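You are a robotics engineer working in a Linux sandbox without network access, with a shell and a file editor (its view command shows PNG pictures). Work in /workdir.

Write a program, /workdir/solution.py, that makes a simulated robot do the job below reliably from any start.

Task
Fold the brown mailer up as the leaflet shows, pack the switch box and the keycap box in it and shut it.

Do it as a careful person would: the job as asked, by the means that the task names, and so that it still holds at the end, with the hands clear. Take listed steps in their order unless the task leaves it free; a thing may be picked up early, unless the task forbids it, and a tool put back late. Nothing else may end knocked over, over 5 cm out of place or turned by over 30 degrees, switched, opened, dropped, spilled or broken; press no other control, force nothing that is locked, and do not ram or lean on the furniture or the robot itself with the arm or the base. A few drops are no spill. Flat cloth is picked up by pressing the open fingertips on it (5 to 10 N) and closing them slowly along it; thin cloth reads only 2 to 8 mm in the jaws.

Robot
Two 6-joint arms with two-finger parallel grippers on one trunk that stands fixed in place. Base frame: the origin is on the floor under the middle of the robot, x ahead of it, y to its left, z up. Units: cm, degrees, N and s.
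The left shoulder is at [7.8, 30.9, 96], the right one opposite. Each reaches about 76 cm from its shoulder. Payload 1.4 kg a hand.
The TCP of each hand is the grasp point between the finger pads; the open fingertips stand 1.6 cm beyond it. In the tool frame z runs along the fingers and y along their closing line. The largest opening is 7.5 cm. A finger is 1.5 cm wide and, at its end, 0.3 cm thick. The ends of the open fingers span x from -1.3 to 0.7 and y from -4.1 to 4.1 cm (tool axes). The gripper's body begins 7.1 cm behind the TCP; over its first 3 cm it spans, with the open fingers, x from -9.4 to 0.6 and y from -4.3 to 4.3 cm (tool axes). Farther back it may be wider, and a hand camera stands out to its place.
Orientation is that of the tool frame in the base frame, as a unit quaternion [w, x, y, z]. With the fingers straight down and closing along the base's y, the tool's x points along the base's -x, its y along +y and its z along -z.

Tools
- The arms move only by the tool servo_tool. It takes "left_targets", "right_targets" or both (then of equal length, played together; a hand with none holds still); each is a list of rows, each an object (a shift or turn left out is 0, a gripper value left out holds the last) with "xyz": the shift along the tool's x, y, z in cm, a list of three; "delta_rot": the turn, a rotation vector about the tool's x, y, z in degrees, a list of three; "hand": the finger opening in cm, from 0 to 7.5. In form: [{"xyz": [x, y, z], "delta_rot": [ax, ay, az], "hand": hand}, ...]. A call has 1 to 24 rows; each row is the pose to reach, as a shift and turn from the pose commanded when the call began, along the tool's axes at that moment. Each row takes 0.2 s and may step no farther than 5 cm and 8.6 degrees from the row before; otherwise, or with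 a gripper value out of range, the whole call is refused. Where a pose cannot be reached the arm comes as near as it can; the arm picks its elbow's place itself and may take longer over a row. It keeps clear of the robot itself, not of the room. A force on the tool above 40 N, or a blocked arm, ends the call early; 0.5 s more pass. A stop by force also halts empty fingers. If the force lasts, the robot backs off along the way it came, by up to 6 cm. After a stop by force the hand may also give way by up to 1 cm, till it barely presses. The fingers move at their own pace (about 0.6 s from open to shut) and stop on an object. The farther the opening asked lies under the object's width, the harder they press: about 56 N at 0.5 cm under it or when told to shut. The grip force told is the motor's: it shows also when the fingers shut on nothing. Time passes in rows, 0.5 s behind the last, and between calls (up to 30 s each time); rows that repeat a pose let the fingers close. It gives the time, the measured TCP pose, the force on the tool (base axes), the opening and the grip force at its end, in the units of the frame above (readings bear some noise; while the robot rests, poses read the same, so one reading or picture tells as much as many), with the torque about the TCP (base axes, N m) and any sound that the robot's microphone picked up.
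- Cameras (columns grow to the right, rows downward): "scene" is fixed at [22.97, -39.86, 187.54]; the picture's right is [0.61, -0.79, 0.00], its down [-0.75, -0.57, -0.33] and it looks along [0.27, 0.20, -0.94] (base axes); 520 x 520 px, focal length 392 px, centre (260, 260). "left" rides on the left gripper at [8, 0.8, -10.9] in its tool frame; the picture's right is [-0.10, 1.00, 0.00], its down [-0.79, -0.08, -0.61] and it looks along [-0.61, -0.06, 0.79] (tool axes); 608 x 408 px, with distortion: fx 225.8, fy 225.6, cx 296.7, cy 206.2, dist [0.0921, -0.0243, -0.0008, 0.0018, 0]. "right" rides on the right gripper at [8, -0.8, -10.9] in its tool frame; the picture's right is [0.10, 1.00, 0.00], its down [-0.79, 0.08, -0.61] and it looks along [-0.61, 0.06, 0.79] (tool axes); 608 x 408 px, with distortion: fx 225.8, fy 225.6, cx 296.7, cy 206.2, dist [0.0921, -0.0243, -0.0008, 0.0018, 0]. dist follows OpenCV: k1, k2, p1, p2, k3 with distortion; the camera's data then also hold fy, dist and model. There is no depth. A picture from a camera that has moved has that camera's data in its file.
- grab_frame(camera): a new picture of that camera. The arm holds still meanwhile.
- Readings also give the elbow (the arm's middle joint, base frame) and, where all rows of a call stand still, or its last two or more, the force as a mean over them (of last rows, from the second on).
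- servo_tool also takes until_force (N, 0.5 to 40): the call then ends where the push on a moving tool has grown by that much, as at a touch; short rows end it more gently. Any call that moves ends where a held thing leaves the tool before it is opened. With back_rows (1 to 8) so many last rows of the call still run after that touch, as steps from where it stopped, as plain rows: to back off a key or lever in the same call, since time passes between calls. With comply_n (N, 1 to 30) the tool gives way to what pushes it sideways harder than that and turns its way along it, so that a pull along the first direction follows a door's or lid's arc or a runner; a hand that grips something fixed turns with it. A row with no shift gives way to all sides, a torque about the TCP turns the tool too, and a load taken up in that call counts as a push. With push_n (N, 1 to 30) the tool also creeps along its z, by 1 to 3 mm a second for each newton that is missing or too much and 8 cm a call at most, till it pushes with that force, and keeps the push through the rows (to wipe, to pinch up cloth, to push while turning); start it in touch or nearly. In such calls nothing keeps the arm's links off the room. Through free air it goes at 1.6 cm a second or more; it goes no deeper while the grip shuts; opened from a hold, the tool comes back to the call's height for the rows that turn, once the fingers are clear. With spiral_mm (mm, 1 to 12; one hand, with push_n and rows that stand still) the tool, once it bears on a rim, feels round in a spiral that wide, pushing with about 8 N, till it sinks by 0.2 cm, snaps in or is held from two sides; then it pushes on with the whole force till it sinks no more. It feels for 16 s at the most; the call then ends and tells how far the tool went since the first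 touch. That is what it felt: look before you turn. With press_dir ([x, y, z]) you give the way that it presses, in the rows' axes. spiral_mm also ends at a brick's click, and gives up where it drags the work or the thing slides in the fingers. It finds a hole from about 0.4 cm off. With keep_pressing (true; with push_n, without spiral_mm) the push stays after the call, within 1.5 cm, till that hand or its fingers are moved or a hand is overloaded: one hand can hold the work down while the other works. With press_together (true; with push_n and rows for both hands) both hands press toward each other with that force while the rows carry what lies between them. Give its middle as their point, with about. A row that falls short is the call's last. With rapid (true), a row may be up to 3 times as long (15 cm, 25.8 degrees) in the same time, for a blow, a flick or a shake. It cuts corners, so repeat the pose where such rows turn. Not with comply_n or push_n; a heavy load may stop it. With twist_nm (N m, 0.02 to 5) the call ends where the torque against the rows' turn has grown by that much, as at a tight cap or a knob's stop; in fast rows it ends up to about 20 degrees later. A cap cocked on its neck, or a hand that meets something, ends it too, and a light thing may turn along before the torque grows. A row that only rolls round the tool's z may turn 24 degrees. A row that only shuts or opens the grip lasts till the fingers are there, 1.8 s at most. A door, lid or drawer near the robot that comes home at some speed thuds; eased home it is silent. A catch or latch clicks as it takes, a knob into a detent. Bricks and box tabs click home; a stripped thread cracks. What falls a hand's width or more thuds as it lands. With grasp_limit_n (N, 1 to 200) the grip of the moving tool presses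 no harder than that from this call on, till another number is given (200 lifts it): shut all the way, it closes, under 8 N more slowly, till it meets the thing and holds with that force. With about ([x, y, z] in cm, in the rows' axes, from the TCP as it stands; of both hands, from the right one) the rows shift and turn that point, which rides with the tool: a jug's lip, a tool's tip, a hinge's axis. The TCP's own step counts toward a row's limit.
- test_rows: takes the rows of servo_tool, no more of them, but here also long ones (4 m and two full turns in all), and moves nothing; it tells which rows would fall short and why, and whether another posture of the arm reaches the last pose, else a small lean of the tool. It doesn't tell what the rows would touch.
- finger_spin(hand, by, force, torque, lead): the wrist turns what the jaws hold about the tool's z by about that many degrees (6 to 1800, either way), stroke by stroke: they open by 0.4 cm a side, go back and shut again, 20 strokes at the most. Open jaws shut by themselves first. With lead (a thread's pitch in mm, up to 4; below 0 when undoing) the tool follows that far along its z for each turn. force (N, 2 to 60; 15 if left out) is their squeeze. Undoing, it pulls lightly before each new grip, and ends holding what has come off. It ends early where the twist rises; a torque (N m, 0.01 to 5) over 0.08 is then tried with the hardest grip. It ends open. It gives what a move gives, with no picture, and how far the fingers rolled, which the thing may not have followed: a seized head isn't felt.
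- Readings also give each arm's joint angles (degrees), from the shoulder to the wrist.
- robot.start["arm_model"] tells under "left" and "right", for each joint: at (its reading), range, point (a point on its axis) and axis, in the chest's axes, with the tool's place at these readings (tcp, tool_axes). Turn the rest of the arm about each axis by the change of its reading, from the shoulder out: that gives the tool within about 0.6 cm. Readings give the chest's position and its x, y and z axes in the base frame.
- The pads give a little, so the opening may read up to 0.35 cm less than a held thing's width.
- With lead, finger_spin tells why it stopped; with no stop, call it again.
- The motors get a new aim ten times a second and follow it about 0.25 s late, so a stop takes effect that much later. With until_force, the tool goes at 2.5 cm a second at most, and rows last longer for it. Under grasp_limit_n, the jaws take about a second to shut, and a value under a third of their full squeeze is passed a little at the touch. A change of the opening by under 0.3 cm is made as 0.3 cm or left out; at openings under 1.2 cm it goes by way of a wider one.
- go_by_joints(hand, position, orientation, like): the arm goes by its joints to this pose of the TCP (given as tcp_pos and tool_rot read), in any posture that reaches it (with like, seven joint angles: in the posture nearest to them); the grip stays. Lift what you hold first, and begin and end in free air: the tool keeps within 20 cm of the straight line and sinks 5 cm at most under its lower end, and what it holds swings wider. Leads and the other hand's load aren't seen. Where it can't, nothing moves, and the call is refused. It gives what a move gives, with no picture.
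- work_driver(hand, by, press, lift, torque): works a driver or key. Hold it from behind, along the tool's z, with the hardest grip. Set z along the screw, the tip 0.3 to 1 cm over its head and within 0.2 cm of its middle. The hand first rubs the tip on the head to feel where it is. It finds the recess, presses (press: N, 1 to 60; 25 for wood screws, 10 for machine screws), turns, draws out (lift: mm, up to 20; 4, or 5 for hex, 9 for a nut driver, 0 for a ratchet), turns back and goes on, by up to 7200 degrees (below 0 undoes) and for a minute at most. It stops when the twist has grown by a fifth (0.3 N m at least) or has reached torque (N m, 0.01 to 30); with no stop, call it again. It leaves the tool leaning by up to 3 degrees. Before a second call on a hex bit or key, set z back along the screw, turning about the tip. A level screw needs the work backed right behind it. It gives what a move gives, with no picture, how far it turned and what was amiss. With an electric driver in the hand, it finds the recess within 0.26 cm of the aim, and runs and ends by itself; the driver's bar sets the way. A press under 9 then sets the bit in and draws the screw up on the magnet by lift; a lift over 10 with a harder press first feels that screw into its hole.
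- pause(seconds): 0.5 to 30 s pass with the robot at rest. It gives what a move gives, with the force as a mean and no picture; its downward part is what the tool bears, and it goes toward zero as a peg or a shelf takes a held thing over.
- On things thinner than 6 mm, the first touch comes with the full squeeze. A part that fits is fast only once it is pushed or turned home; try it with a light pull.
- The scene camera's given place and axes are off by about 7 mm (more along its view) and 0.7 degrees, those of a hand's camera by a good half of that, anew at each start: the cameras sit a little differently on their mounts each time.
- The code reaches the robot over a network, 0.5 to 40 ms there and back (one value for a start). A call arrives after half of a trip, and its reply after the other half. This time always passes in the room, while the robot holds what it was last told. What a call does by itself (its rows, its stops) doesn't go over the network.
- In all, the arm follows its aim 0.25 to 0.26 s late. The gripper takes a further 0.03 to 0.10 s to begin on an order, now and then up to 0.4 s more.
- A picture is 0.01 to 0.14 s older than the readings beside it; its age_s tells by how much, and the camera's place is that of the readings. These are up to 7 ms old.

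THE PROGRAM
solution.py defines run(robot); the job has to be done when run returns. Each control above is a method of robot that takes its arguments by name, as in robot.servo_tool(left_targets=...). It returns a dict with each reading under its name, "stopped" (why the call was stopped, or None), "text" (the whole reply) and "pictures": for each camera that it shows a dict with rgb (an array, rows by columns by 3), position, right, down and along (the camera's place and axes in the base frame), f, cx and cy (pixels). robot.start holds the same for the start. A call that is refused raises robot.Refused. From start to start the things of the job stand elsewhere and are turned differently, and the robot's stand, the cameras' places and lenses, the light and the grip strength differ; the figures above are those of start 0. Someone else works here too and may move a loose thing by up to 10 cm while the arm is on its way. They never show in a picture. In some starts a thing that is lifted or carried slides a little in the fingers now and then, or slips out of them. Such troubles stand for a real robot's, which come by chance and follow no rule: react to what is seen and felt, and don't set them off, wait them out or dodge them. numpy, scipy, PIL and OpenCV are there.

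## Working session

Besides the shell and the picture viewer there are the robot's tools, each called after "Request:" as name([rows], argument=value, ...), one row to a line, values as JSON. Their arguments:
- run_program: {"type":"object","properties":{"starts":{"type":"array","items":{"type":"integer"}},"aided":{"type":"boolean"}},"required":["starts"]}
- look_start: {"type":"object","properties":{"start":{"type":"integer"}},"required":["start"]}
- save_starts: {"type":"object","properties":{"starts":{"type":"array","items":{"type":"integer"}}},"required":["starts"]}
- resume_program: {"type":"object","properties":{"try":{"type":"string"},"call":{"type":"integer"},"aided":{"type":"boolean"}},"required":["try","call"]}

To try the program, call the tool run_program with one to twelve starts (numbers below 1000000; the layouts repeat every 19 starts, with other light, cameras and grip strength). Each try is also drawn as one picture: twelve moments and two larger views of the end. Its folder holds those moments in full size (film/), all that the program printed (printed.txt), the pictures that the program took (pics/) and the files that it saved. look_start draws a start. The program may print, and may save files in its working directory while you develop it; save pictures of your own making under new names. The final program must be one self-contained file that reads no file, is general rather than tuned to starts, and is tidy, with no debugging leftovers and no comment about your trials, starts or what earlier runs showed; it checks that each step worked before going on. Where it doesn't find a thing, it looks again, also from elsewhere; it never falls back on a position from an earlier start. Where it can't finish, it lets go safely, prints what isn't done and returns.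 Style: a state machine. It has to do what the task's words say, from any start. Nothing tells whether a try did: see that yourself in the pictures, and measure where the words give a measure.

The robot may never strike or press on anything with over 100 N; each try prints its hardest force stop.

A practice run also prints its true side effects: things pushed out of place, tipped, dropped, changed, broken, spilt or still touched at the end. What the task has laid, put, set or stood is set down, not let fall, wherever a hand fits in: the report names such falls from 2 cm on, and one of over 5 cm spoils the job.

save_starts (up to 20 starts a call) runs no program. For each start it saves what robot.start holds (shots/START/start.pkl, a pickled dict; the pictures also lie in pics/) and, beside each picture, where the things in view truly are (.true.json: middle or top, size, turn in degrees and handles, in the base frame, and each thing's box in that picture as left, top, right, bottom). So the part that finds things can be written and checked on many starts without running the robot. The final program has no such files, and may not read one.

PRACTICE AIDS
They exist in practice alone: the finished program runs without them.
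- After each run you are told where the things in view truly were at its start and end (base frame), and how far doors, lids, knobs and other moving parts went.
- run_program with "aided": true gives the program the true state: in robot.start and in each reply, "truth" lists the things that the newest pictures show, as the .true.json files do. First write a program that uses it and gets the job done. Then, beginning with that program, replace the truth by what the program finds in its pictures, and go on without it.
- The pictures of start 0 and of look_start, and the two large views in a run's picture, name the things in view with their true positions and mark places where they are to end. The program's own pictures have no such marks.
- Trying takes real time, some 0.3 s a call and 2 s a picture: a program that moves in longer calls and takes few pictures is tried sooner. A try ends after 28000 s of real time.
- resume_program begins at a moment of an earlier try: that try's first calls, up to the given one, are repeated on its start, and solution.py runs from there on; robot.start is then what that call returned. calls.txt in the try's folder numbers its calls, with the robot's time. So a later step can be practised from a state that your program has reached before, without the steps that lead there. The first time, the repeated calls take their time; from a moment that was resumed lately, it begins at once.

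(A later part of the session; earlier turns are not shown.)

View /workdir/tmp/a.png

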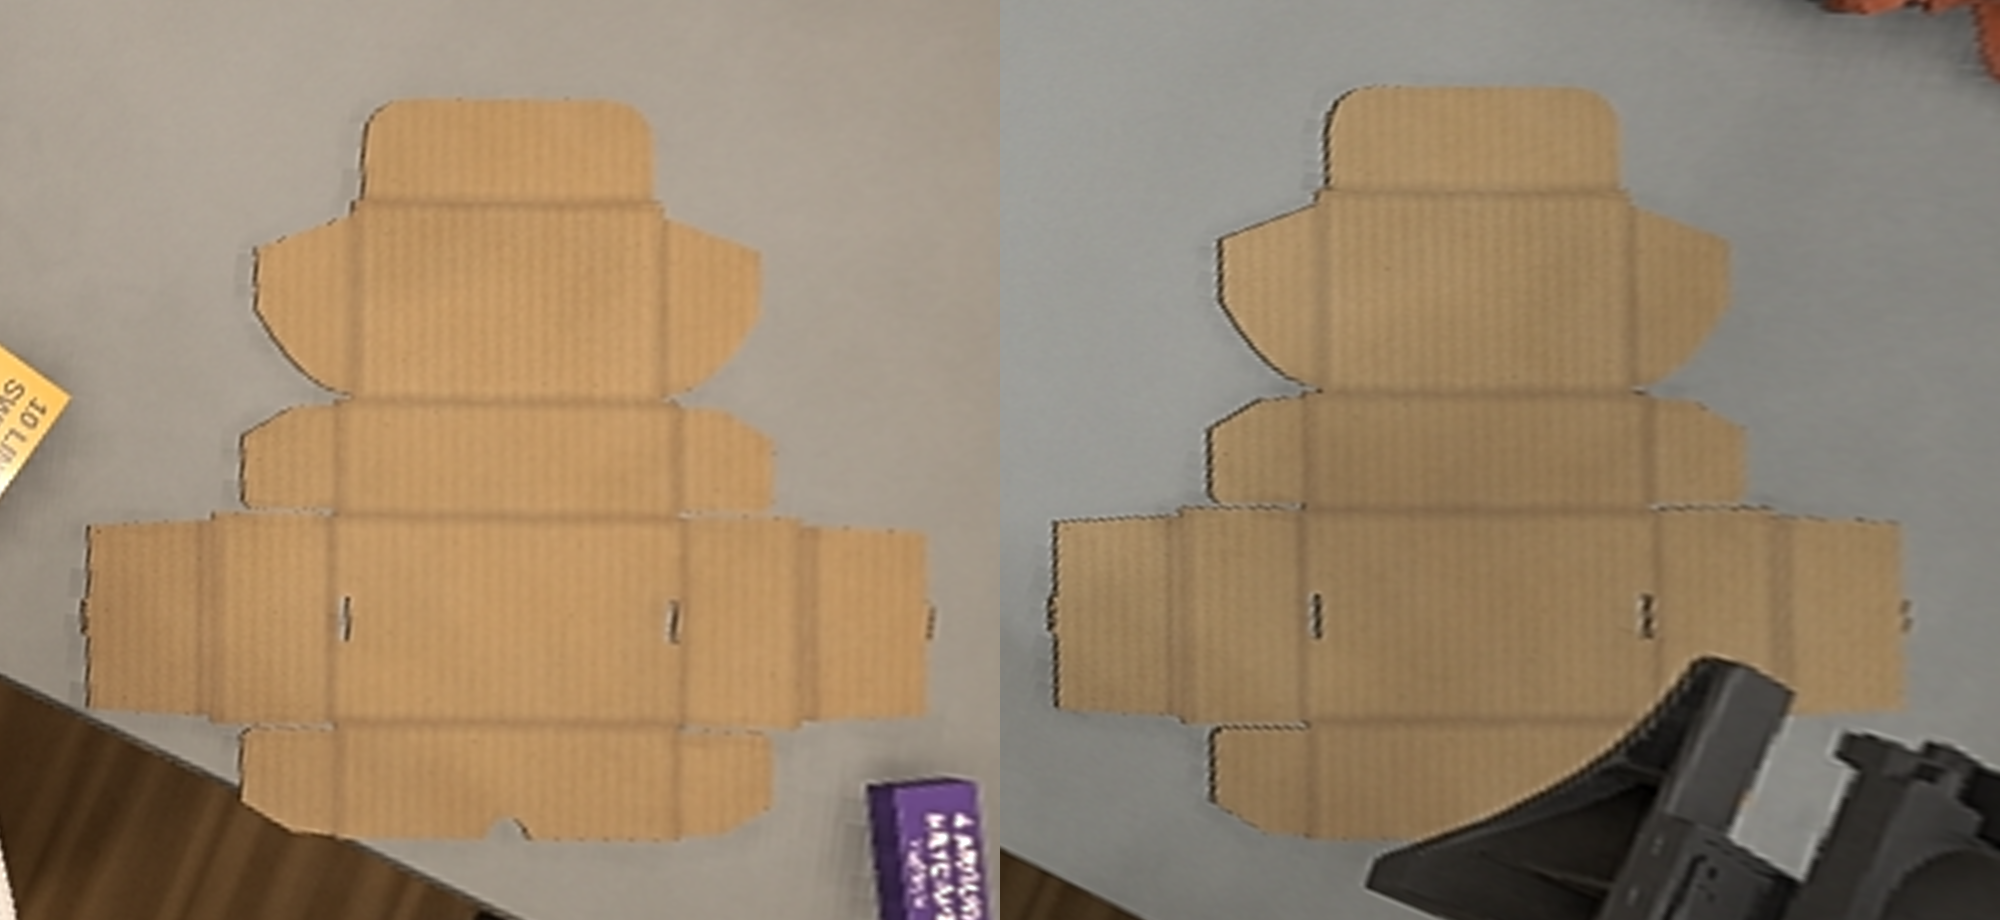

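```bash
cd /workdir; mkdir -p dev; cat > dev/kin.py <<'E'
import numpy as np, pickle
from scipy.spatial.transform import Rotation as Rot
class Kin:
    def __init__(s,m,chest=(0,0,96.)):
        k=[0,1,3,4,5,6]
        s.at=np.array(m['at'])[k]; s.rng=np.array(m['range'])[k]
        s.pt=np.array(m['point'])[k]+chest; s.ax=np.array(m['axis'])[k]; s.ax/=np.linalg.norm(s.ax,axis=1)[:,None]
        s.p=np.array(m['tcp'])+chest; s.R=Rot.from_matrix(np.array(m['tool_axes']).T).as_matrix()
    def fk(s,q):
        R=np.eye(3); t=np.zeros(3); P=[];A=[]
        for i in range(6):
            P.append(R@s.pt[i]+t); A.append(R@s.ax[i])
            r=Rot.from_rotvec(s.ax[i]*np.radians(q[i]-s.at[i])).as_matrix()
            t=t+R@(s.pt[i]-r@s.pt[i]); R=R@r
        return R@s.p+t,R@s.R,np.array(P),np.array(A)
    def ik(s,p,R,q0=None,lim=True):
        q=np.array(s.at if q0 is None else q0,float)
        for it in range(60):
            pp,RR,P,A=s.fk(q)
            e=np.r_[p-pp,20*Rot.from_matrix(R@RR.T).as_rotvec()]
            if np.abs(e).max()<1e-3: break
            J=np.vstack([np.cross(A,pp-P).T,20*A.T])
            d=np.degrees(np.linalg.solve(J.T@J+0.5*np.eye(6),J.T@e))
            d*=min(1,25/np.abs(d).max()); q+=d
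            if lim: q=np.clip(q,s.rng[:,0],s.rng[:,1])
        return q,np.linalg.norm(e)
def load(i=0):
    d=pickle.load(open(f'/workdir/shots/{i}/start.pkl','rb'))
    return {h:Kin(d['arm_model'][h]) for h in('left','right')}
def tool(z,x):
    z=np.array(z,float); z/=np.linalg.norm(z); x=np.array(x,float); x=x-z*(x@z); x/=np.linalg.norm(x)
    return np.column_stack([x,np.cross(z,x),z])
E
cat > dev/base.py <<'E'
import numpy as np, cv2, pickle
from scipy.spatial.transform import Rotation as Rot
HANDS=('left','right')
def A(*a): return np.array(a,float)
def tool(z,x):
    z=np.array(z,float); z/=np.linalg.norm(z); x=np.array(x,float); x=x-z*(x@z); x/=np.linalg.norm(x)
    return np.column_stack([x,np.cross(z,x),z])
def qmat(q): return Rot.from_quat([q[1],q[2],q[3],q[0]]).as_matrix()
def rot(axis,deg): return Rot.from_rotvec(np.array(axis,float)/np.linalg.norm(axis)*np.radians(deg)).as_matrix()
DOWN=tool((0,0,-1),(-1,0,0))
class Rig:
    def __init__(s,robot,cmd=None):
        s.r=robot; s.last=robot.start; s.n=0; s.log=[]
        s.cmd=cmd or {h:s.pose(h) for h in HANDS}
    def pose(s,h): return np.array(s.last[h+'_tcp_pos'],float),qmat(s.last[h+'_tool_rot'])
    def go(s,left=None,right=None,step=4.0,turn=7.5,hand={},**kw):
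        paths={h:p for h,p in(('left',left),('right',right)) if p is not None}
        paths={h:(p if isinstance(p,list) else [p]) for h,p in paths.items()}
        K=max(len(p) for p in paths.values()); seq={h:[] for h in paths}; cur=dict(s.cmd)
        for k in range(K):
            tg={h:p[min(k,len(p)-1)] for h,p in paths.items()}
            n=1
            for h,t in tg.items():
                n=max(n,np.linalg.norm(t[0]-cur[h][0])/step,np.degrees(Rot.from_matrix(cur[h][1].T@t[1]).magnitude())/turn)
            n=int(np.ceil(n))
            for h,t in tg.items():
                rv=Rot.from_matrix(cur[h][1].T@t[1]).as_rotvec()
                for i in range(1,n+1):
                    seq[h].append((cur[h][0]+(t[0]-cur[h][0])*i/n,cur[h][1]@Rot.from_rotvec(rv*i/n).as_matrix(),t[2] if len(t)>2 else None))
                cur[h]=t[:2]
        N=len(next(iter(seq.values())))
        for a in range(0,N,24):
            args={}
            for h in seq:
                p0,R0=s.cmd[h]; rows=[]
                for p,R,g in seq[h][a:a+24]:
                    r={'xyz':(R0.T@(p-p0)).tolist(),'delta_rot':np.degrees(Rot.from_matrix(R0.T@R).as_rotvec()).tolist()}
                    if g is not None: r['hand']=float(g)
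                    rows.append(r)
                args[h+'_targets']=rows; s.cmd[h]=seq[h][a:a+24][-1][:2]
            s.last=s.r.servo_tool(**args,**kw); s.n+=1
            if s.last['stopped']:
                print('STOP',s.last['stopped'])
                for h in seq: s.cmd[h]=s.pose(h)
                break
        return s.last
    def show(s,tag='',hands=HANDS):
        for h in hands:
            p,R=s.pose(h)
            print(tag,h,'p',p.round(2),'err',(p-s.cmd[h][0]).round(2),np.degrees(Rot.from_matrix(R@s.cmd[h][1].T).as_rotvec()).round(1),'F',s.last[h+'_ft_force'],'gap',s.last[h+'_finger_gap'])
    def snap(s,cam,tag=None):
        r=s.r.grab_frame(camera=cam); s.n+=1
        d={'pic':r['pictures'][cam],'cam':cam,'read':{k:v for k,v in s.last.items() if k not in('pictures','text')},'truth':r.get('truth'),'cmd':dict(s.cmd)}
        if tag: pickle.dump(d,open(tag+'.pkl','wb'))
        return r
E
cat > dev/e1.py <<'E'
def run(robot):
    g=Rig(robot)
    r=g.go(left=(A(40,22,95),DOWN),right=(A(40,-30,95),DOWN))
    print(r['text']); print([k for k in r]); print(list(r['pictures']))
    g.show('a')
    r=g.snap('right','a'); print(r['text']); print([k for k in r])
    # leaflet
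    g.go(right=(A(62,-42,100),tool((1,-.0,-.05),(0,0,1))@np.eye(3))) if False else None
    g.go(right=(A(62,-45,108),tool((.45,0,-1),(-1,0,0))))
    g.show('b'); g.snap('right','b')
    g.go(right=(A(44,-8,92),tool((0,0,-1),(-1,0,0))))
    g.show('c'); g.snap('right','c'); g.snap('left','c2')
    g.go(right=(A(44,-8,88),tool((0,0,-1),(-1,0,0)),0),left=(A(44,14,90),tool((0,-.3,-1),(0,1,0))))
    g.show('d'); g.snap('right','d'); g.snap('left','d2'); g.snap('scene','d3')
    g.go(right=(A(44,-8,88),tool((0,0,-1),(0,-1,0)),0))
    g.show('e'); g.snap('right','e'); g.snap('left','e2'); g.snap('scene','e3')
    print(robot.test_rows(left_targets=[{'xyz':[0,0,30]}]))
E
cat dev/base.py dev/e1.py > solution.py
```

```text
(no output)
```

Request:
run_program(starts=[18], aided=true)

```text
start 18: the program ran to its end; ended at 10 s after 16 calls; force stops 0; side effects: none; picture: runs/002_start18/film.png
truly, at the start (base frame, cm): brown mailer middle [46.7, -5.1, 74.1], turned -65.0 degrees; switch box middle [43.2, 23.0, 74.8], turned 169.0 degrees; brown mailer inside top [47.1, -4.9, 74.3], turned -65.0 degrees; keycap box middle [44.4, -28.8, 74.8], turned -149.0 degrees; screen spray middle [44.0, 45.6, 79.5], turned -90.0 degrees; air blower middle [43.5, 52.3, 79.8], turned -90.0 degrees; red lens brush middle [43.0, 58.8, 78.8], turned -90.0 degrees; putty pot middle [52.5, 48.3, 76.9], turned -90.0 degrees; folded teal t-shirt middle [56.4, -52.6, 76.9], turned -89.0 degrees; lens fluid bottle middle [53.0, 55.3, 77.4], turned -90.0 degrees; folded black t-shirt middle [58.1, -52.1, 74.9], turned -91.0 degrees; cleaning caddy middle [53.3, 52.8, 75.2], turned -90.0 degrees; brown mailer left inner wall middle [39.2, 11.3, 74.1], turned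 to -0.0 degrees (shut 90.0, open 0.0); brown mailer left wall top middle [40.5, 8.5, 74.1], turned to -0.0 degrees (shut 90.0, open 0.0); brown mailer right front ear middle [44.1, -18.2, 74.1], turned to -0.0 degrees (shut 90.0, open 0.0)
truly, at the end (base frame, cm): brown mailer middle [46.7, -5.1, 74.1], turned -65.0 degrees; switch box middle [43.2, 23.0, 74.8], turned 169.0 degrees; brown mailer inside top [47.1, -4.9, 74.3], turned -65.0 degrees; keycap box middle [44.4, -28.8, 74.8], turned -149.0 degrees; brown mailer left front ear middle [35.1, 1.3, 74.1], turned to -0.0 degrees (shut 90.0, open 0.0); brown mailer front wall middle [39.5, -8.5, 74.1], turned to 0.0 degrees (shut 90.0, open 0.0); brown mailer left outer wall middle [41.8, 5.6, 74.1], turned to -0.0 degrees (shut 90.0, open 0.0); brown mailer left wall top middle [40.5, 8.5, 74.1], turned to -0.0 degrees (shut 90.0, open 0.0); brown mailer left inner wall middle [39.2, 11.3, 74.1], turned to -0.0 degrees (shut 90.0, open 0.0); brown mailer left back ear middle [49.4, 7.9, 74.1], turned to 0.0 degrees (shut 90.0, open 0.0); brown mailer left lid wing middle [57.1, 10.5, 74.1], turned to 0.0 degrees (shut 90.0, open 0.0); brown mailer right front ear middle [44.1, -18.2, 74.1], turned to -0.0 degrees (shut 90.0, open 0.0); brown mailer back wall middle [54.1, -1.7, 74.1], turned to -0.0 degrees (shut 90.0, open 0.0); brown mailer lid middle [61.2, 1.6, 74.1], turned to -0.0 degrees (shut 90.0, open 0.0); brown mailer right outer wall middle [51.7, -15.8, 74.1], turned to -0.0 degrees (shut 90.0, open 0.0); brown mailer right wall top middle [53.0, -18.7, 74.1], turned to -0.0 degrees (shut 90.0, open 0.0)
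truly, parts that move: brown mailer left inner wall turns from 90 (shut) to 0 (open) degrees: -0 at the start, -0 to -0 on the way, -0 at the end; brown mailer left wall top turns from 90 (shut) to 0 (open) degrees: -0 at the start, -0 to -0 on the way, -0 at the end; brown mailer right front ear turns from 90 (shut) to 0 (open) degrees: -0 at the start, -0 to -0 on the way, -0 at the end; brown mailer left outer wall turns from 90 (shut) to 0 (open) degrees: -0 at the start, -0 to -0 on the way, -0 at the end; brown mailer right inner wall turns from 90 (shut) to 0 (open) degrees: -0 at the start, -0 to -0 on the way, -0 at the end; brown mailer left back ear turns from 90 (shut) to 0 (open) degrees: 0 at the start, 0 to 0 on the way, 0 at the end; brown mailer right wall top turns from 90 (shut) to 0 (open) degrees: -0 at the start, -0 to -0 on the way, -0 at the end; brown mailer right outer wall turns from 90 (shut) to 0 (open) degrees: -0 at the start, -0 to -0 on the way, -0 at the end
: 'keycap box', 'centre': [44.4, -28.8, 74.8], 'size': [8.5, 4.0, 1.7], 'yaw': -149.0, 'tilt': 0, 'foot_top_z': [74.0, 75.7]}, {'name': 'brown mailer left front ear', 'centre': [35.1, 1.3, 74.1], 'handles': [[34.7, 3.0, 74.1]], 'moves': 'turns', 'axis': [0.91, 0.42, 0.0], 'pivot': [35.8, -0.8, 74.1], 'now': -0.0, 'shut_open': [90.0, 0.0]}, {'name': 'brown mailer front wall', 'centre': [39.5, -8.5, 74.1], 'moves': 'turns', 'axis': [-0.42, 0.91, 0.0], 'pivot': [42.1, -7.3, 74.1], 'now': 0.0, 'shut_open': [90.0, 0.0]}, {'name': 'brown mailer left outer wall', 'centre': [41.8, 5.6, 74.1], 'moves': 'turns', 'axis': [0.91, 0.42, 0.0], 'pivot': [43.0, 2.9, 74.1], 'now': -0.0, 'shut_open': [90.0, 0.0]}, {'name': 'brown mailer left wall top', 'centre': [40.5, 8.5, 74.1], 'moves': 'turns', 'axis':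 [0.91, 0.42, 0.0], 'pivot': [40.6, 8.2, 74.1], 'now': -0.0, 'shut_open': [90.0, 0.0]}, {'name': 'brown mailer left inner wall', 'centre': [39.2, 11.3, 74.1], 'handles': [[38.3, 13.2, 74.1]], 'moves': 'turns', 'axis': [0.91, 0.42, 0.0], 'pivot': [40.3, 8.8, 74.1], 'now': -0.0, 'shut_open': [90.0, 0.0]}, {'name': 'brown mailer left back ear', 'centre': [49.4, 7.9, 74.1], 'handles': [[48.4, 9.3, 74.1]], 'moves': 'turns', 'axis': [0.91, 0.42, 0.0], 'pivot': [50.6, 6.0, 74.1], 'now': 0.0, 'shut_open': [90.0, 0.0]}, {'name': 'brown mailer left lid wing', 'centre': [57.1, 10.5, 74.1], 'handles': [[57.2, 12.7, 74.1]], 'moves': 'turns', 'axis': [0.91, 0.42, 0.0], 'pivot': [57.9, 8.5, 74.1], 'now': 0.0, 'shut_open': [90.0, 0.0]}, {'name': 'brown mailer right front ear', 'centre': [44.1, -18.2, 74.1], 'handles': [[45.1, -19.6, 74.1]], 'moves': 'turns', 'axis': [-0.91, -0.42, 0.0], 'pivot': [42.9, -16.2, 74.1], 'now': -0.0, 'shut_open': [90.0, 0.0]}, {'name': 'brown mailer back wall', 'centre': [54.1, -1.7, 74.1], 'moves': 'turns', 'axis': [0.42, -0.91, 0.0], 'pivot': [51.4, -3.0, 74.1], 'now': -0.0, 'shut_open': [90.0, 0.0]}, {'name': 'brown mailer lid', 'centre': [61.2, 1.6, 74.1], 'moves': 'turns', 'axis': [0.42, -0.91, 0.0], 'pivot': [56.7, -0.5, 74.1], 'now': -0.0, 'shut_open': [90.0, 0.0]}, {'name': 'brown mailer right outer wall', 'centre': [51.7, -15.8, 74.1], 'moves': 'turns', 'axis': [-0.91, -0.42, 0.0], 'pivot': [50.4, -13.1, 74.1], 'now': -0.0, 'shut_open': [90.0, 0.0]}, {'name': 'brown mailer right wall top', 'centre': [53.0, -18.7, 74.1], 'moves': 'turns', 'axis': [-0.91, -0.42, 0.0], 'pivot': [52.9, -18.4, 74.1], 'now': -0.0, 'shut_open': [90.0, 0.0]}], 'pictures': {}}
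```

```bash
cd /workdir; ls runs/002_start18 runs/002_start18/*/; cut -c1-330 runs/002_start18/printed.txt | grep -v -E "^(left|right)_" ; cat runs/002_start18/calls.txt | cut -c1-200 | head -8
```

```text
runs/002_start18:
a.pkl
b.pkl
c.pkl
c2.pkl
calls.txt
d.pkl
d2.pkl
d3.pkl
e.pkl
e2.pkl
e3.pkl
film
film.png
pics
printed.txt
solution.py

runs/002_start18/film/:
00_0s.png
01_0s.png
02_6s.png
03_6s.png
04_6s.png
05_9s.png
06_9s.png
07_9s.png
08_9s.png
09_9s.png
10_10s.png
11_10s.png

runs/002_start18/pics/:
000_left.json
000_left.png
000_right.json
000_right.png
000_scene.json
000_scene.png
002_right.json
002_right.png
004_right.json
004_right.png
007_right.json
007_right.png
008_left.json
008_left.png
010_right.json
010_right.png
011_left.json
011_left.png
012_scene.json
012_scene.png
014_right.json
014_right.png
015_left.json
015_left.png
016_scene.json
016_scene.png
time_s: 2.0
left joints allow a turn about the tool's z of: [130.0, -110.0]
right joints allow a turn about the tool's z of: [120.0, -120.0]
chest position: [-0.0, 0.01, 96.0]
chest axes: [[1.0, 0.0, 0.0], [0.0, 1.0, 0.0], [0.0, 0.0, 1.0]]
['stopped', 'text', 'time_s', 'left_tcp_pos', 'left_tool_rot', 'left_ft_force', 'left_torque', 'left_finger_gap', 'left_grip_force', 'left_joint angles', 'left_elbow', 'right_tcp_pos', 'right_tool_rot', 'right_ft_force', 'right_torque', 'right_finger_gap', 'right_grip_force', 'right_joint angles', 'right_elbow', "left joints all
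[]
a left p [39.96 22.   95.1 ] err [-0.04  0.    0.1 ] [-0.2 -0.6 -0.3] F [-8.9, 1.4, -2.7] gap 7.49
a right p [ 39.76 -29.73  95.06] err [-0.24  0.27  0.06] [ 0.  -0.3  0.3] F [-6.7, -0.6, -1.9] gap 7.49
taken
['stopped', 'text', 'taken', 'truth', 'pictures']
b left p [39.99 21.96 95.1 ] err [-0.01 -0.04  0.1 ] [-0.3 -0.7 -0.3] F [-5.7, 1.0, -1.2] gap 7.49
b right p [ 48.88 -35.74 100.83] err [-13.12   9.26  -7.17] [-0.5 12.9 -0.2] F [-2.0, 0.9, -0.4] gap 7.49
c left p [40.01 21.96 95.11] err [ 0.01 -0.04  0.11] [-0.3 -0.7 -0.3] F [-4.4, 1.7, -1.5] gap 7.49
c right p [27.82  0.39 89.1 ] err [-16.18   8.39  -2.9 ] [-0.  12.9  0.5] F [-5.6, -6.1, -1.3] gap 7.49
d left p [42.63 17.3  92.58] err [-1.37  3.3   2.58] [ 5.2  4.4 36.1] F [1.4, 0.0, 1.9] gap 7.49
d right p [27.42  0.49 86.89] err [-16.58   8.49  -1.11] [ 0.1 13.   0.3] F [-1.8, -2.9, 1.0] gap 0.0
e left p [42.62 17.3  92.58] err [-1.38  3.3   2.58] [ 5.2  4.4 36.1] F [1.1, 0.0, 0.9] gap 7.49
e right p [27.41  0.49 86.89] err [-16.59   8.49  -1.11] [-10.1  10.3 -89.2] F [0.9, -0.1, 1.8] gap 0.0
{'stopped': None, 'text': 'every row is in reach', 'every row is in reach': '', 'truth': [{'name': 'brown mailer', 'centre': [46.7, -5.1, 74.1], 'size': [17.6, 10.3, 0.3], 'yaw': -65.0, 'tilt': 0, 'foot_top_z': [74.0, 74.3]}, {'name': 'switch box', 'centre': [43.2, 23.0, 74.8], 'size': [9.0, 4.6, 1.7], 'yaw': 169.0, 'tilt': 0, '
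1 2.0 s servo_tool
2 2.0 s grab_frame
3 3.3 s servo_tool
4 3.3 s grab_frame
5 6.2 s servo_tool
6 6.3 s grab_frame
7 6.3 s grab_frame
8 8.6 s servo_tool
```

View /workdir/runs/002_start18/film.png

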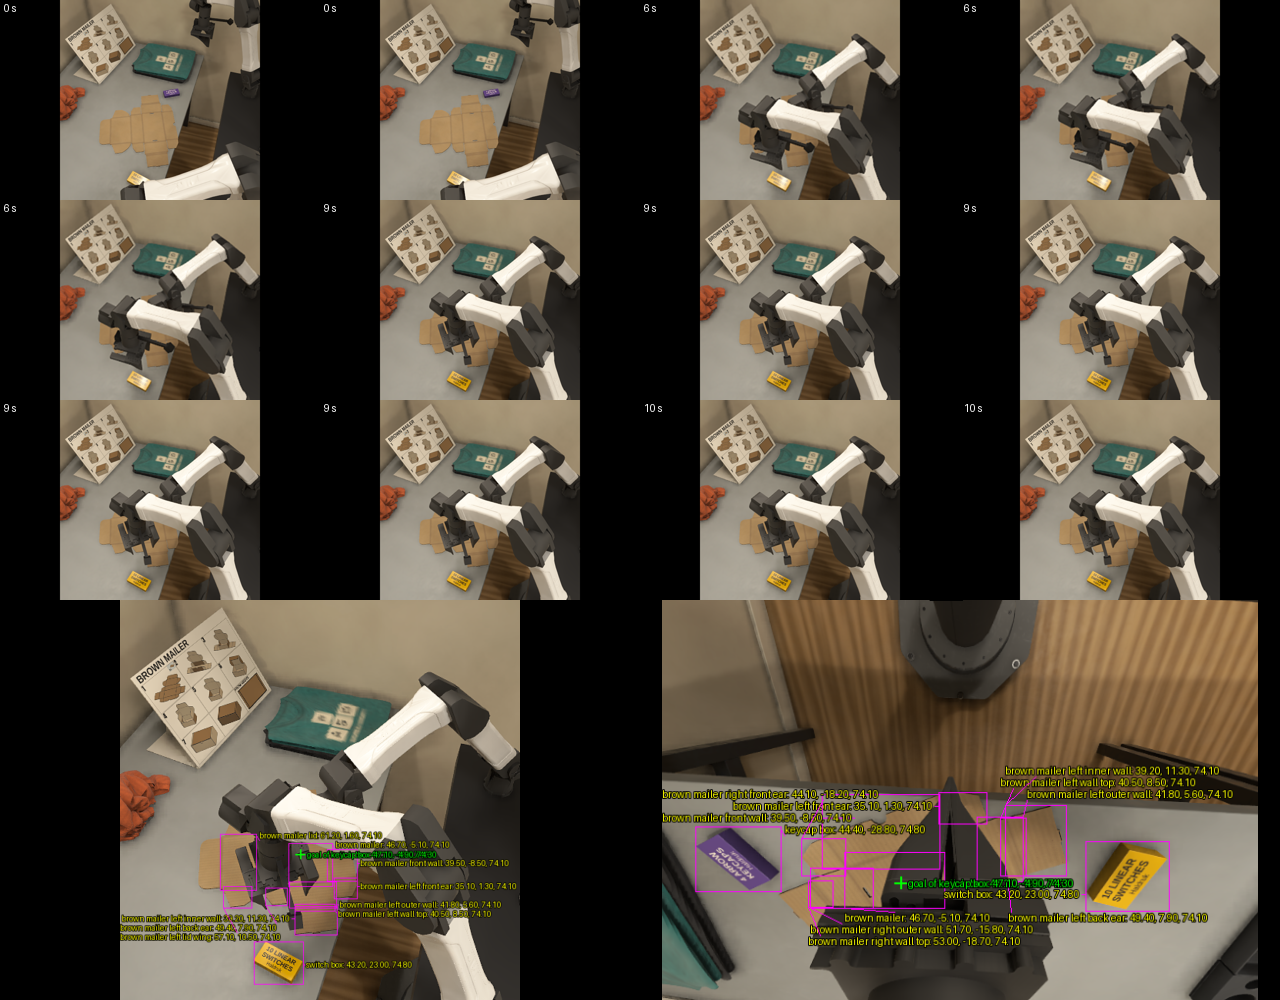

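```bash
cd /workdir; cat > tmp/t.py <<'E'
import sys; sys.path.insert(0,'dev')
from kin import *
K=load(18)
for t in 'abcde':
    d=pickle.load(open(f'runs/002_start18/{t}.pkl','rb'))['read']
    print(t,d['right_joint angles'],d['left_joint angles'],[k for k in d if k not in ('truth',) and not k.startswith(('left_','right_'))])
    for h in K:
        q=np.array(d[h+'_joint angles'])[[0,1,3,4,5,6]]
        print('  ',K[h].fk(q)[0].round(2),d[h+'_tcp_pos'])
print(K['right'].ik(np.array([62,-45,108.]),tool((.45,0,-1),(-1,0,0))))
E
python3 tmp/t.py
```

```text
a [0.4, 24.0, 0.0, 82.0, 73.6, 90.0, 0.1] [11.8, 26.3, 0.0, 78.5, 74.5, 89.9, 11.5] ['stopped', 'time_s', "left joints allow a turn about the tool's z of", "right joints allow a turn about the tool's z of", 'chest position', 'chest axes']
   [39.98 21.98 95.13] [39.96, 22.0, 95.1]
   [ 39.71 -29.76  95.08] [39.76, -29.73, 95.06]
b [-7.2, 41.2, 0.0, 40.7, 86.8, 89.2, -7.0] [11.8, 26.3, 0.0, 78.5, 74.4, 89.9, 11.5] ['stopped', 'time_s', 'right hand out of reach, approached as far as the arm can', "right joints allow a turn about the tool's z of", 'chest position', 'chest axes']
   [40.02 21.97 95.13] [39.99, 21.96, 95.1]
   [ 48.85 -35.72 100.84] [48.88, -35.74, 100.83]
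c [45.6, 40.1, 0.0, 74.2, 74.9, 80.8, 44.4] [11.8, 26.3, 0.0, 78.5, 74.4, 89.9, 11.5] ['stopped', 'time_s', "right joints allow a turn about the tool's z of", 'chest position', 'chest axes']
   [40.02 21.97 95.13] [40.01, 21.96, 95.11]
   [27.8   0.4  89.07] [27.82, 0.39, 89.1]
d [46.0, 40.8, 0.0, 78.1, 70.3, 80.7, 44.9] [19.3, 27.5, 0.0, 81.7, 63.5, 82.1, -33.7] ['stopped', 'time_s', 'left hand out of reach, approached as far as the arm can', "left joints allow a turn about the tool's z of", "right joints allow a turn about the tool's z of", 'chest position', 'chest axes']
   [42.61 17.32 92.55] [42.63, 17.3, 92.58]
   [27.42  0.47 86.89] [27.42, 0.49, 86.89]
e [46.0, 40.8, 0.0, 78.1, 70.3, 80.7, 44.9] [19.3, 27.5, 0.0, 81.7, 63.5, 82.1, -33.7] ['stopped', 'time_s', 'right hand out of reach, approached as far as the arm can', "right joints allow a turn about the tool's z of", 'chest position', 'chest axes']
   [42.61 17.32 92.55] [42.62, 17.3, 92.58]
   [27.42  0.47 86.89] [27.41, 0.49, 86.89]
(array([-15.74576926,  45.01564135,  32.33      ,  74.97717814,
        83.62059836, -14.18894005]), np.float64(8.713055413496003))
```

```bash
cd /workdir; cat > dev/mont.py <<'E'
import sys,cv2,numpy as np
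def mont(files,cols=2,scale=1,out='/workdir/tmp/a.png'):
    ims=[cv2.imread(f) if isinstance(f,str) else f for f in files]
    ims=[cv2.resize(i,None,fx=scale,fy=scale,interpolation=cv2.INTER_CUBIC if scale>1 else cv2.INTER_AREA) for i in ims]
    for i,f in zip(ims,files):
        if isinstance(f,str): cv2.putText(i,f.split('/')[-1][:-4],(4,14),0,.5,(0,255,255),1)
    h=max(i.shape[0] for i in ims); w=max(i.shape[1] for i in ims); R=-(-len(ims)//cols)
    W=np.zeros((h*R,w*cols,3),'u1')
    for k,i in enumerate(ims): W[h*(k//cols):h*(k//cols)+i.shape[0],w*(k%cols):w*(k%cols)+i.shape[1]]=i
    cv2.imwrite(out,W)
if __name__=='__main__': mont(sys.argv[3:],int(sys.argv[1]),float(sys.argv[2]))
E
P=runs/002_start18/pics; python3 dev/mont.py 2 1.4 $P/002_right.png $P/004_right.png $P/008_left.png $P/011_left.png
```

```text
(no output)
```

View /workdir/tmp/a.png

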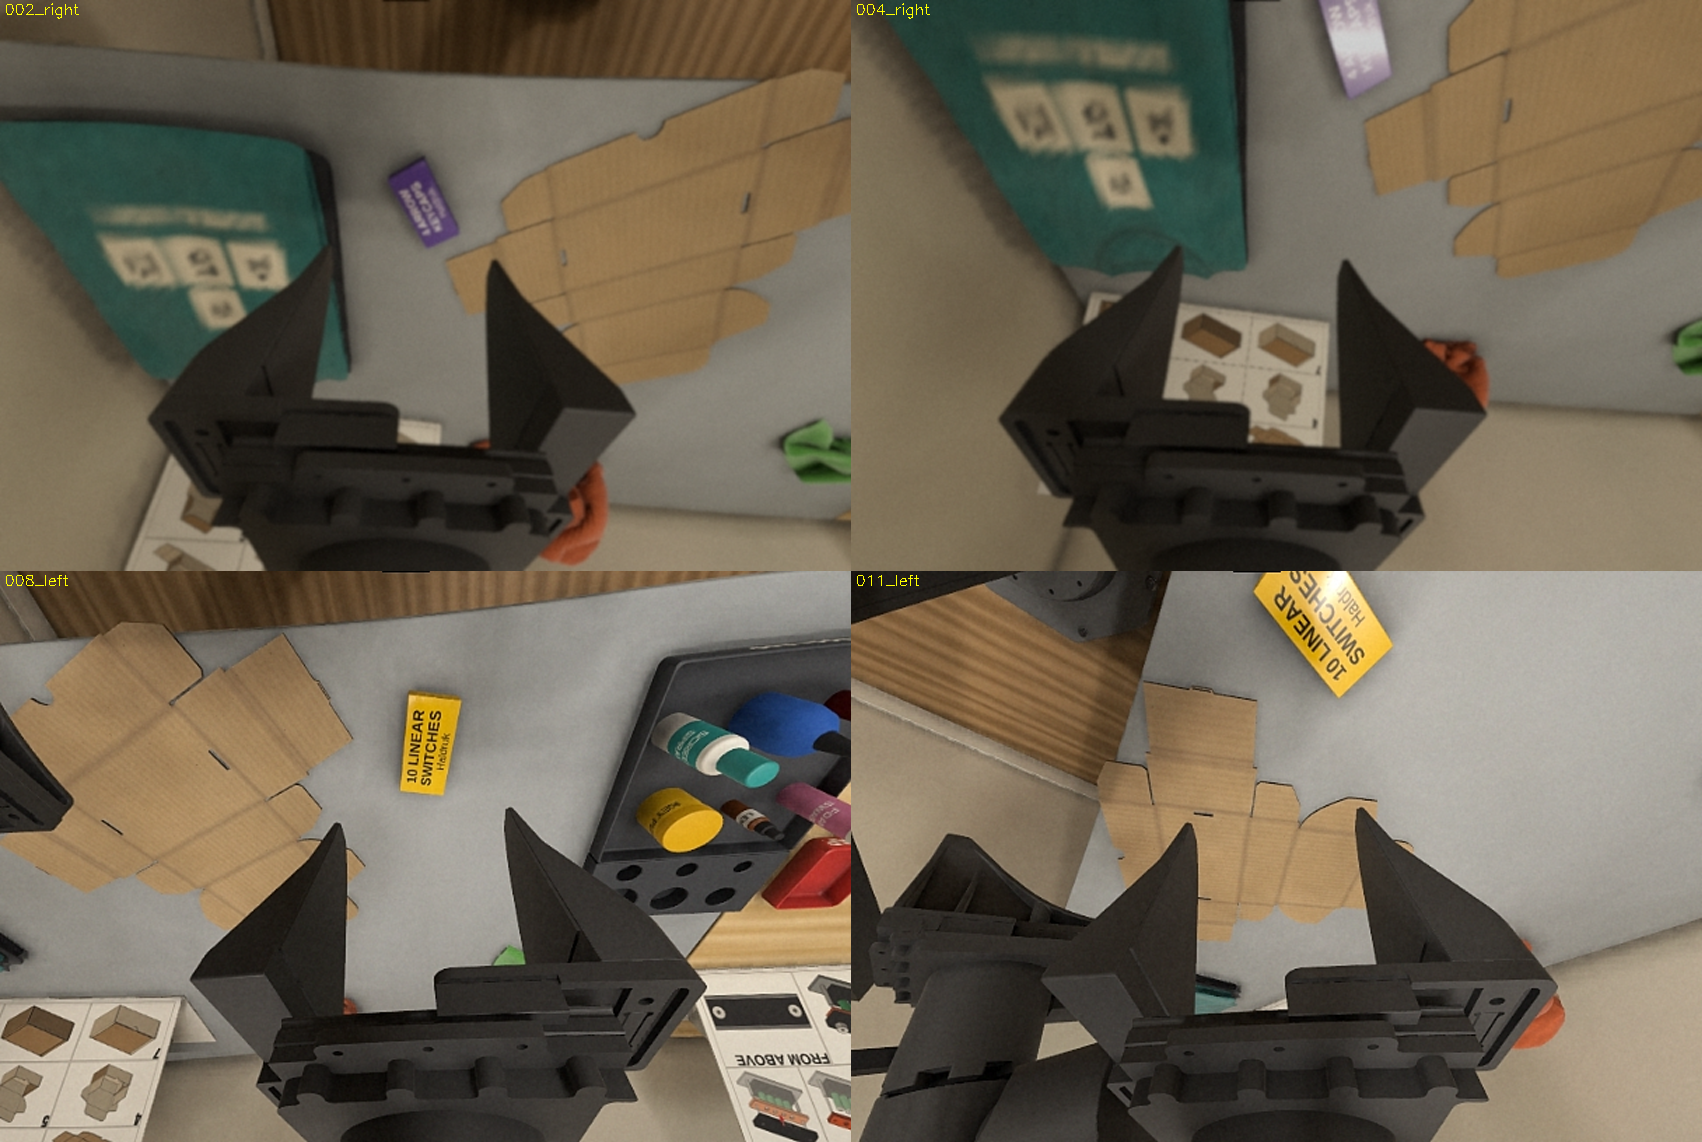

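```bash
cd /workdir; cat > tmp/t.py <<'E'
import sys; sys.path.insert(0,'dev')
from kin import *
K=load(18)['left']
def RR(lean_az,lean,yaw):
    # yaw: azimuth that -x (body side) points to when upright ; lean: fingers point toward lean_az
    R=tool((0,0,-1),(-np.cos(np.radians(yaw)),-np.sin(np.radians(yaw)),0))
    a=np.radians(lean_az); ax=np.array([np.sin(a),-np.cos(a),0])
    return Rot.from_rotvec(ax*np.radians(lean)).as_matrix()@R
for tip in [(35,0,74),(42,0,74),(42,0,82),(50,0,74),(42,10,74),(42,-10,74),(55,0,78)]:
    print('tip',tip)
    for yaw in [-150,-120,-90,-45,0,45,90]:
        s=f'  yaw {yaw:5d}: '
        for az in [-135,-90,-45,0,45,90,135,180]:
            ok=[]
            for lean in range(0,91,10):
                R=RR(az,lean,yaw); p=np.array(tip)-1.6*R[:,2]
                b=np.degrees(np.arctan2(tip[1]-30,tip[0]-6))
                q,e=K.ik(p,R,[-b,45,60,60,90,np.clip(yaw-b,-100,100)])
                if e<.05: ok.append(lean)
            s+=f'{az}:'+(f'{min(ok)}-{max(ok)}' if ok else '--').ljust(7)
        print(s)
E
python3 tmp/t.py
```

```text
tip (35, 0, 74)
  yaw  -150: -135:0-30   -90:0-70   -45:0-60   0:0-70   45:0-60   90:0-30   135:0-20   180:0-30   
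  yaw  -120: -135:0-60   -90:0-80   -45:0-60   0:0-80   45:0-60   90:0-20   135:0-20   180:0-20   
  yaw   -90: -135:0-60   -90:0-80   -45:0-60   0:0-80   45:0-50   90:0-20   135:0-10   180:0-20   
  yaw   -45: -135:0-60   -90:0-80   -45:0-60   0:0-80   45:0-50   90:0-20   135:0-10   180:0-20   
  yaw     0: -135:0-60   -90:0-80   -45:0-60   0:0-80   45:0-60   90:0-20   135:0-10   180:0-20   
  yaw    45: -135:0-60   -90:0-80   -45:0-60   0:0-80   45:0-50   90:0-30   135:0-20   180:0-30   
  yaw    90: -135:30-70  -90:--     -45:--     0:--     45:--     90:--     135:--     180:--     
tip (42, 0, 74)
  yaw  -150: -135:0-20   -90:0-80   -45:0-60   0:0-70   45:0-60   90:0-20   135:0-10   180:0-20   
  yaw  -120: -135:0-50   -90:0-80   -45:0-60   0:0-80   45:0-50   90:0-10   135:0-10   180:0-10   
  yaw   -90: -135:0-40   -90:0-80   -45:0-70   0:0-80   45:0-50   90:0-10   135:0-0    180:0-10   
  yaw   -45: -135:0-20   -90:0-80   -45:0-70   0:0-80   45:0-50   90:0-0    135:0-0    180:0-0    
  yaw     0: -135:0-30   -90:0-80   -45:0-70   0:0-80   45:0-60   90:0-10   135:0-0    180:0-0    
  yaw    45: -135:0-40   -90:0-80   -45:0-70   0:0-80   45:0-60   90:0-20   135:0-10   180:0-10   
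  yaw    90: -135:20-50  -90:--     -45:--     0:70-70  45:--     90:--     135:--     180:--     
tip (42, 0, 82)
  yaw  -150: -135:0-20   -90:0-80   -45:0-70   0:0-70   45:0-60   90:0-10   135:0-10   180:0-10   
  yaw  -120: -135:0-40   -90:0-80   -45:0-70   0:0-80   45:0-50   90:0-10   135:0-0    180:0-10   
  yaw   -90: -135:0-30   -90:0-80   -45:0-70   0:0-80   45:0-50   90:0-0    135:0-0    180:0-0    
  yaw   -45: -135:0-10   -90:0-90   -45:0-80   0:0-80   45:0-40   90:0-0    135:0-0    180:0-0    
  yaw     0: -135:0-20   -90:0-90   -45:0-70   0:0-80   45:0-50   90:0-0    135:0-0    180:0-0    
  yaw    45: -135:0-30   -90:0-80   -45:0-70   0:0-80   45:0-60   90:0-10   135:0-0    180:0-10   
  yaw    90: -135:20-50  -90:--     -45:--     0:70-80  45:--     90:--     135:--     180:--     
tip (50, 0, 74)
  yaw  -150: -135:0-10   -90:0-80   -45:0-70   0:0-50   45:0-50   90:0-0    135:0-0    180:0-0    
  yaw  -120: -135:--     -90:10-90  -45:10-70  0:10-80  45:10-20  90:--     135:--     180:--     
  yaw   -90: -135:--     -90:10-90  -45:10-70  0:10-90  45:--     90:--     135:--     180:--     
  yaw   -45: -135:--     -90:20-90  -45:10-80  0:20-80  45:--     90:--     135:--     180:--     
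  yaw     0: -135:--     -90:20-90  -45:10-80  0:10-80  45:--     90:--     135:--     180:--     
  yaw    45: -135:--     -90:10-80  -45:10-80  0:10-80  45:10-60  90:--     135:--     180:--     
  yaw    90: -135:10-10  -90:10-50  -45:--     0:60-80  45:--     90:--     135:--     180:--     
tip (42, 10, 74)
  yaw  -150: -135:0-0    -90:0-0    -45:0-60   0:0-50   45:0-80   90:0-40   135:0-20   180:0-0    
  yaw  -120: -135:0-50   -90:0-80   -45:0-60   0:0-70   45:0-80   90:0-30   135:0-20   180:0-20   
  yaw   -90: -135:0-40   -90:0-80   -45:0-60   0:0-70   45:0-80   90:0-30   135:0-20   180:0-20   
  yaw   -45: -135:0-40   -90:0-80   -45:0-60   0:0-70   45:0-80   90:0-30   135:0-10   180:0-20   
  yaw     0: -135:0-40   -90:0-80   -45:0-70   0:0-70   45:0-80   90:0-30   135:0-10   180:0-20   
  yaw    45: -135:0-40   -90:0-80   -45:0-60   0:0-70   45:0-70   90:0-30   135:0-20   180:0-20   
  yaw    90: -135:0-50   -90:0-80   -45:0-60   0:0-60   45:0-10   90:0-10   135:0-20   180:0-30   
tip (42, -10, 74)
  yaw  -150: -135:0-40   -90:0-80   -45:0-70   0:0-70   45:0-0    90:0-0    135:0-0    180:0-0    
  yaw  -120: -135:--     -90:10-80  -45:10-80  0:10-80  45:--     90:--     135:--     180:--     
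  yaw   -90: -135:--     -90:20-90  -45:10-80  0:20-90  45:--     90:--     135:--     180:--     
  yaw   -45: -135:--     -90:20-90  -45:20-80  0:20-90  45:--     90:--     135:--     180:--     
  yaw     0: -135:--     -90:20-90  -45:10-80  0:20-90  45:--     90:--     135:--     180:--     
  yaw    45: -135:--     -90:10-80  -45:10-70  0:10-80  45:--     90:--     135:--     180:--     
  yaw    90: -135:--     -90:--     -45:--     0:80-80  45:--     90:--     135:--     180:--     
tip (55, 0, 78)
  yaw  -150: -135:--     -90:10-90  -45:10-80  0:10-50  45:--     90:--     135:--     180:--     
  yaw  -120: -135:--     -90:20-90  -45:20-80  0:20-80  45:--     90:--     135:--     180:--     
  yaw   -90: -135:--     -90:30-90  -45:20-80  0:20-90  45:--     90:--     135:--     180:--     
  yaw   -45: -135:--     -90:50-90  -45:20-80  0:30-90  45:--     90:--     135:--     180:--     
  yaw     0: -135:--     -90:50-90  -45:20-90  0:30-90  45:--     90:--     135:--     180:--     
  yaw    45: -135:--     -90:40-80  -45:20-80  0:20-80  45:--     90:--     135:--     180:--     
  yaw    90: -135:--     -90:20-60  -45:10-40  0:40-80  45:--     90:--     135:--     180:--     
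```

```bash
cd /workdir; cat > dev/base.py <<'E'
import numpy as np, cv2, pickle, time
from scipy.spatial.transform import Rotation as Rot
HANDS=('left','right')
LOG=open('log.txt','w')
def log(*a): print(*a,file=LOG,flush=True)
def A(*a): return np.array(a,float)
def unit(v): v=np.array(v,float); return v/np.linalg.norm(v)
def tool(z,x):
    z=unit(z); x=np.array(x,float); x=unit(x-z*(x@z))
    return np.column_stack([x,np.cross(z,x),z])
def qmat(q): return Rot.from_quat([q[1],q[2],q[3],q[0]]).as_matrix()
def rot(axis,deg): return Rot.from_rotvec(unit(axis)*np.radians(deg)).as_matrix()
def lean(az,deg,yaw):
    R=tool((0,0,-1),(-np.cos(np.radians(yaw)),-np.sin(np.radians(yaw)),0)); a=np.radians(az)
    return rot((np.sin(a),-np.cos(a),0),deg)@R
def tip(p,R,g=None): return (np.array(p,float)-1.6*R[:,2],R,g)
DOWN=tool((0,0,-1),(-1,0,0))
class Rig:
    def __init__(s,robot,cmd=None):
        s.r=robot; s.last=robot.start; s.n=0
        s.cmd=cmd or {h:s.pose(h) for h in HANDS}
    def pose(s,h): return np.array(s.last[h+'_tcp_pos'],float),qmat(s.last[h+'_tool_rot'])
    def go(s,left=None,right=None,step=4.0,turn=7.5,**kw):
        paths={h:p for h,p in(('left',left),('right',right)) if p is not None}
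        paths={h:(p if isinstance(p,list) else [p]) for h,p in paths.items()}
        K=max(len(p) for p in paths.values()); seq={h:[] for h in paths}; cur=dict(s.cmd)
        for k in range(K):
            tg={h:p[min(k,len(p)-1)] for h,p in paths.items()}
            n=1
            for h,t in tg.items():
                n=max(n,np.linalg.norm(t[0]-cur[h][0])/step,np.degrees(Rot.from_matrix(cur[h][1].T@t[1]).magnitude())/turn)
            n=int(np.ceil(n))
            for h,t in tg.items():
                rv=Rot.from_matrix(cur[h][1].T@t[1]).as_rotvec()
                for i in range(1,n+1):
                    seq[h].append((cur[h][0]+(t[0]-cur[h][0])*i/n,cur[h][1]@Rot.from_rotvec(rv*i/n).as_matrix(),t[2] if len(t)>2 else None))
                cur[h]=t[:2]
        N=len(next(iter(seq.values())))
        for a in range(0,N,24):
            args={}
            for h in seq:
                p0,R0=s.cmd[h]; rows=[]
                for p,R,g in seq[h][a:a+24]:
                    r={'xyz':(R0.T@(p-p0)).tolist(),'delta_rot':np.degrees(Rot.from_matrix(R0.T@R).as_rotvec()).tolist()}
                    if g is not None: r['hand']=float(g)
                    rows.append(r)
                args[h+'_targets']=rows; s.cmd[h]=seq[h][a:a+24][-1][:2]
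            s.last=s.r.servo_tool(**args,**kw); s.n+=1
            odd=[l for l in s.last['text'].split('\n') if not l.startswith(('left_','right_','time_s','chest','left joints allow','right joints allow'))]
            if odd: log('  call',s.n,odd)
            if s.last['stopped'] or any('out of reach' in l for l in odd):
                log('STOP',s.last['stopped'])
                for h in seq: s.cmd[h]=s.pose(h)
                return False
        return True
    def show(s,tag='',hands=HANDS):
        for h in hands:
            p,R=s.pose(h)
            log(tag,s.n,h[0],'tip',(p+1.6*R[:,2]).round(2),'err',(p-s.cmd[h][0]).round(2),np.degrees(Rot.from_matrix(R@s.cmd[h][1].T).as_rotvec()).round(1),'F',s.last[h+'_ft_force'],'gap',s.last[h+'_finger_gap'])
    def snap(s,cam,tag=None):
        r=s.r.grab_frame(camera=cam); s.n+=1
        d={'pic':r['pictures'][cam],'cam':cam,'read':{k:v for k,v in s.last.items() if k not in('pictures','text','truth')},'truth':r.get('truth'),'cmd':dict(s.cmd)}
        if tag: pickle.dump(d,open(tag+'.pkl','wb'))
        return r
    def test(s,**tg):
        args={}
        for h,t in tg.items():
            p0,R0=s.cmd[h]
            args[h+'_targets']=[{'xyz':(R0.T@(p[0]-p0)).tolist(),'delta_rot':np.degrees(Rot.from_matrix(R0.T@p[1]).as_rotvec()).tolist()} for p in t]
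        s.n+=1
        return s.r.test_rows(**args)['text']
E
cat > dev/e1.py <<'E'
def run(robot):
    g=Rig(robot)
    g.go(left=(A(40,30,95),DOWN),right=(A(40,-35,95),DOWN))
    g.go(right=(A(60,-47,93),lean(-10,55,-10)))
    g.snap('right','leaf')
    g.go(right=(A(42,-22,88),lean(0,0,0)),left=(A(40,12,92),lean(-70,75,-70)))
    g.go(left=(A(42,-2,92),lean(-80,75,-80)))
    g.show('a'); g.snap('left','g1')
    g.go(right=(A(42,-22,88),lean(0,0,0),0)); g.snap('left','g2')
    g.go(right=(A(42,-22,88),lean(0,0,90),0)); g.show('b'); g.snap('left','g3')
    g.go(right=(A(42,-22,88),lean(0,0,90),7.5)); g.snap('left','g4')
    g.go(right=(A(42,-22,88),lean(0,0,-90),7.5)); g.show('c'); g.snap('left','g5')
    g.go(left=(A(42,12,92),lean(-40,30,-40),0),right=(A(42,-22,92),lean(40,30,40),0))
    k=0
    for h,sg in(('left',-1),('right',1)):
        o='right' if h=='left' else 'left'
        g.go(**{o:(A(38,30*sg,95),DOWN)})
        for (x,y,z,l,r) in [(45,0,88,30,0),(45,0,80,30,0),(45,0,77,30,0),(45,0,88,10,0),(45,0,84,40,80),(45,0,84,40,-80),(45,0,84,15,-80),(45,0,84,15,80),(55,0,84,45,0),(40,-15*sg,82,10,0),(48,8*sg,82,45,0),(48,8*sg,82,45,0)]:
            az=np.degrees(np.arctan2(y+30*sg,x-6))
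            g.go(**{h:tip((x+2,y-4,z),lean(az,l,az+r),0)}); g.show('p',[h]); g.snap(h,f'p{k:02d}'); k+=1
E
cat dev/base.py dev/e1.py > solution.py
```

```text
(no output)
```

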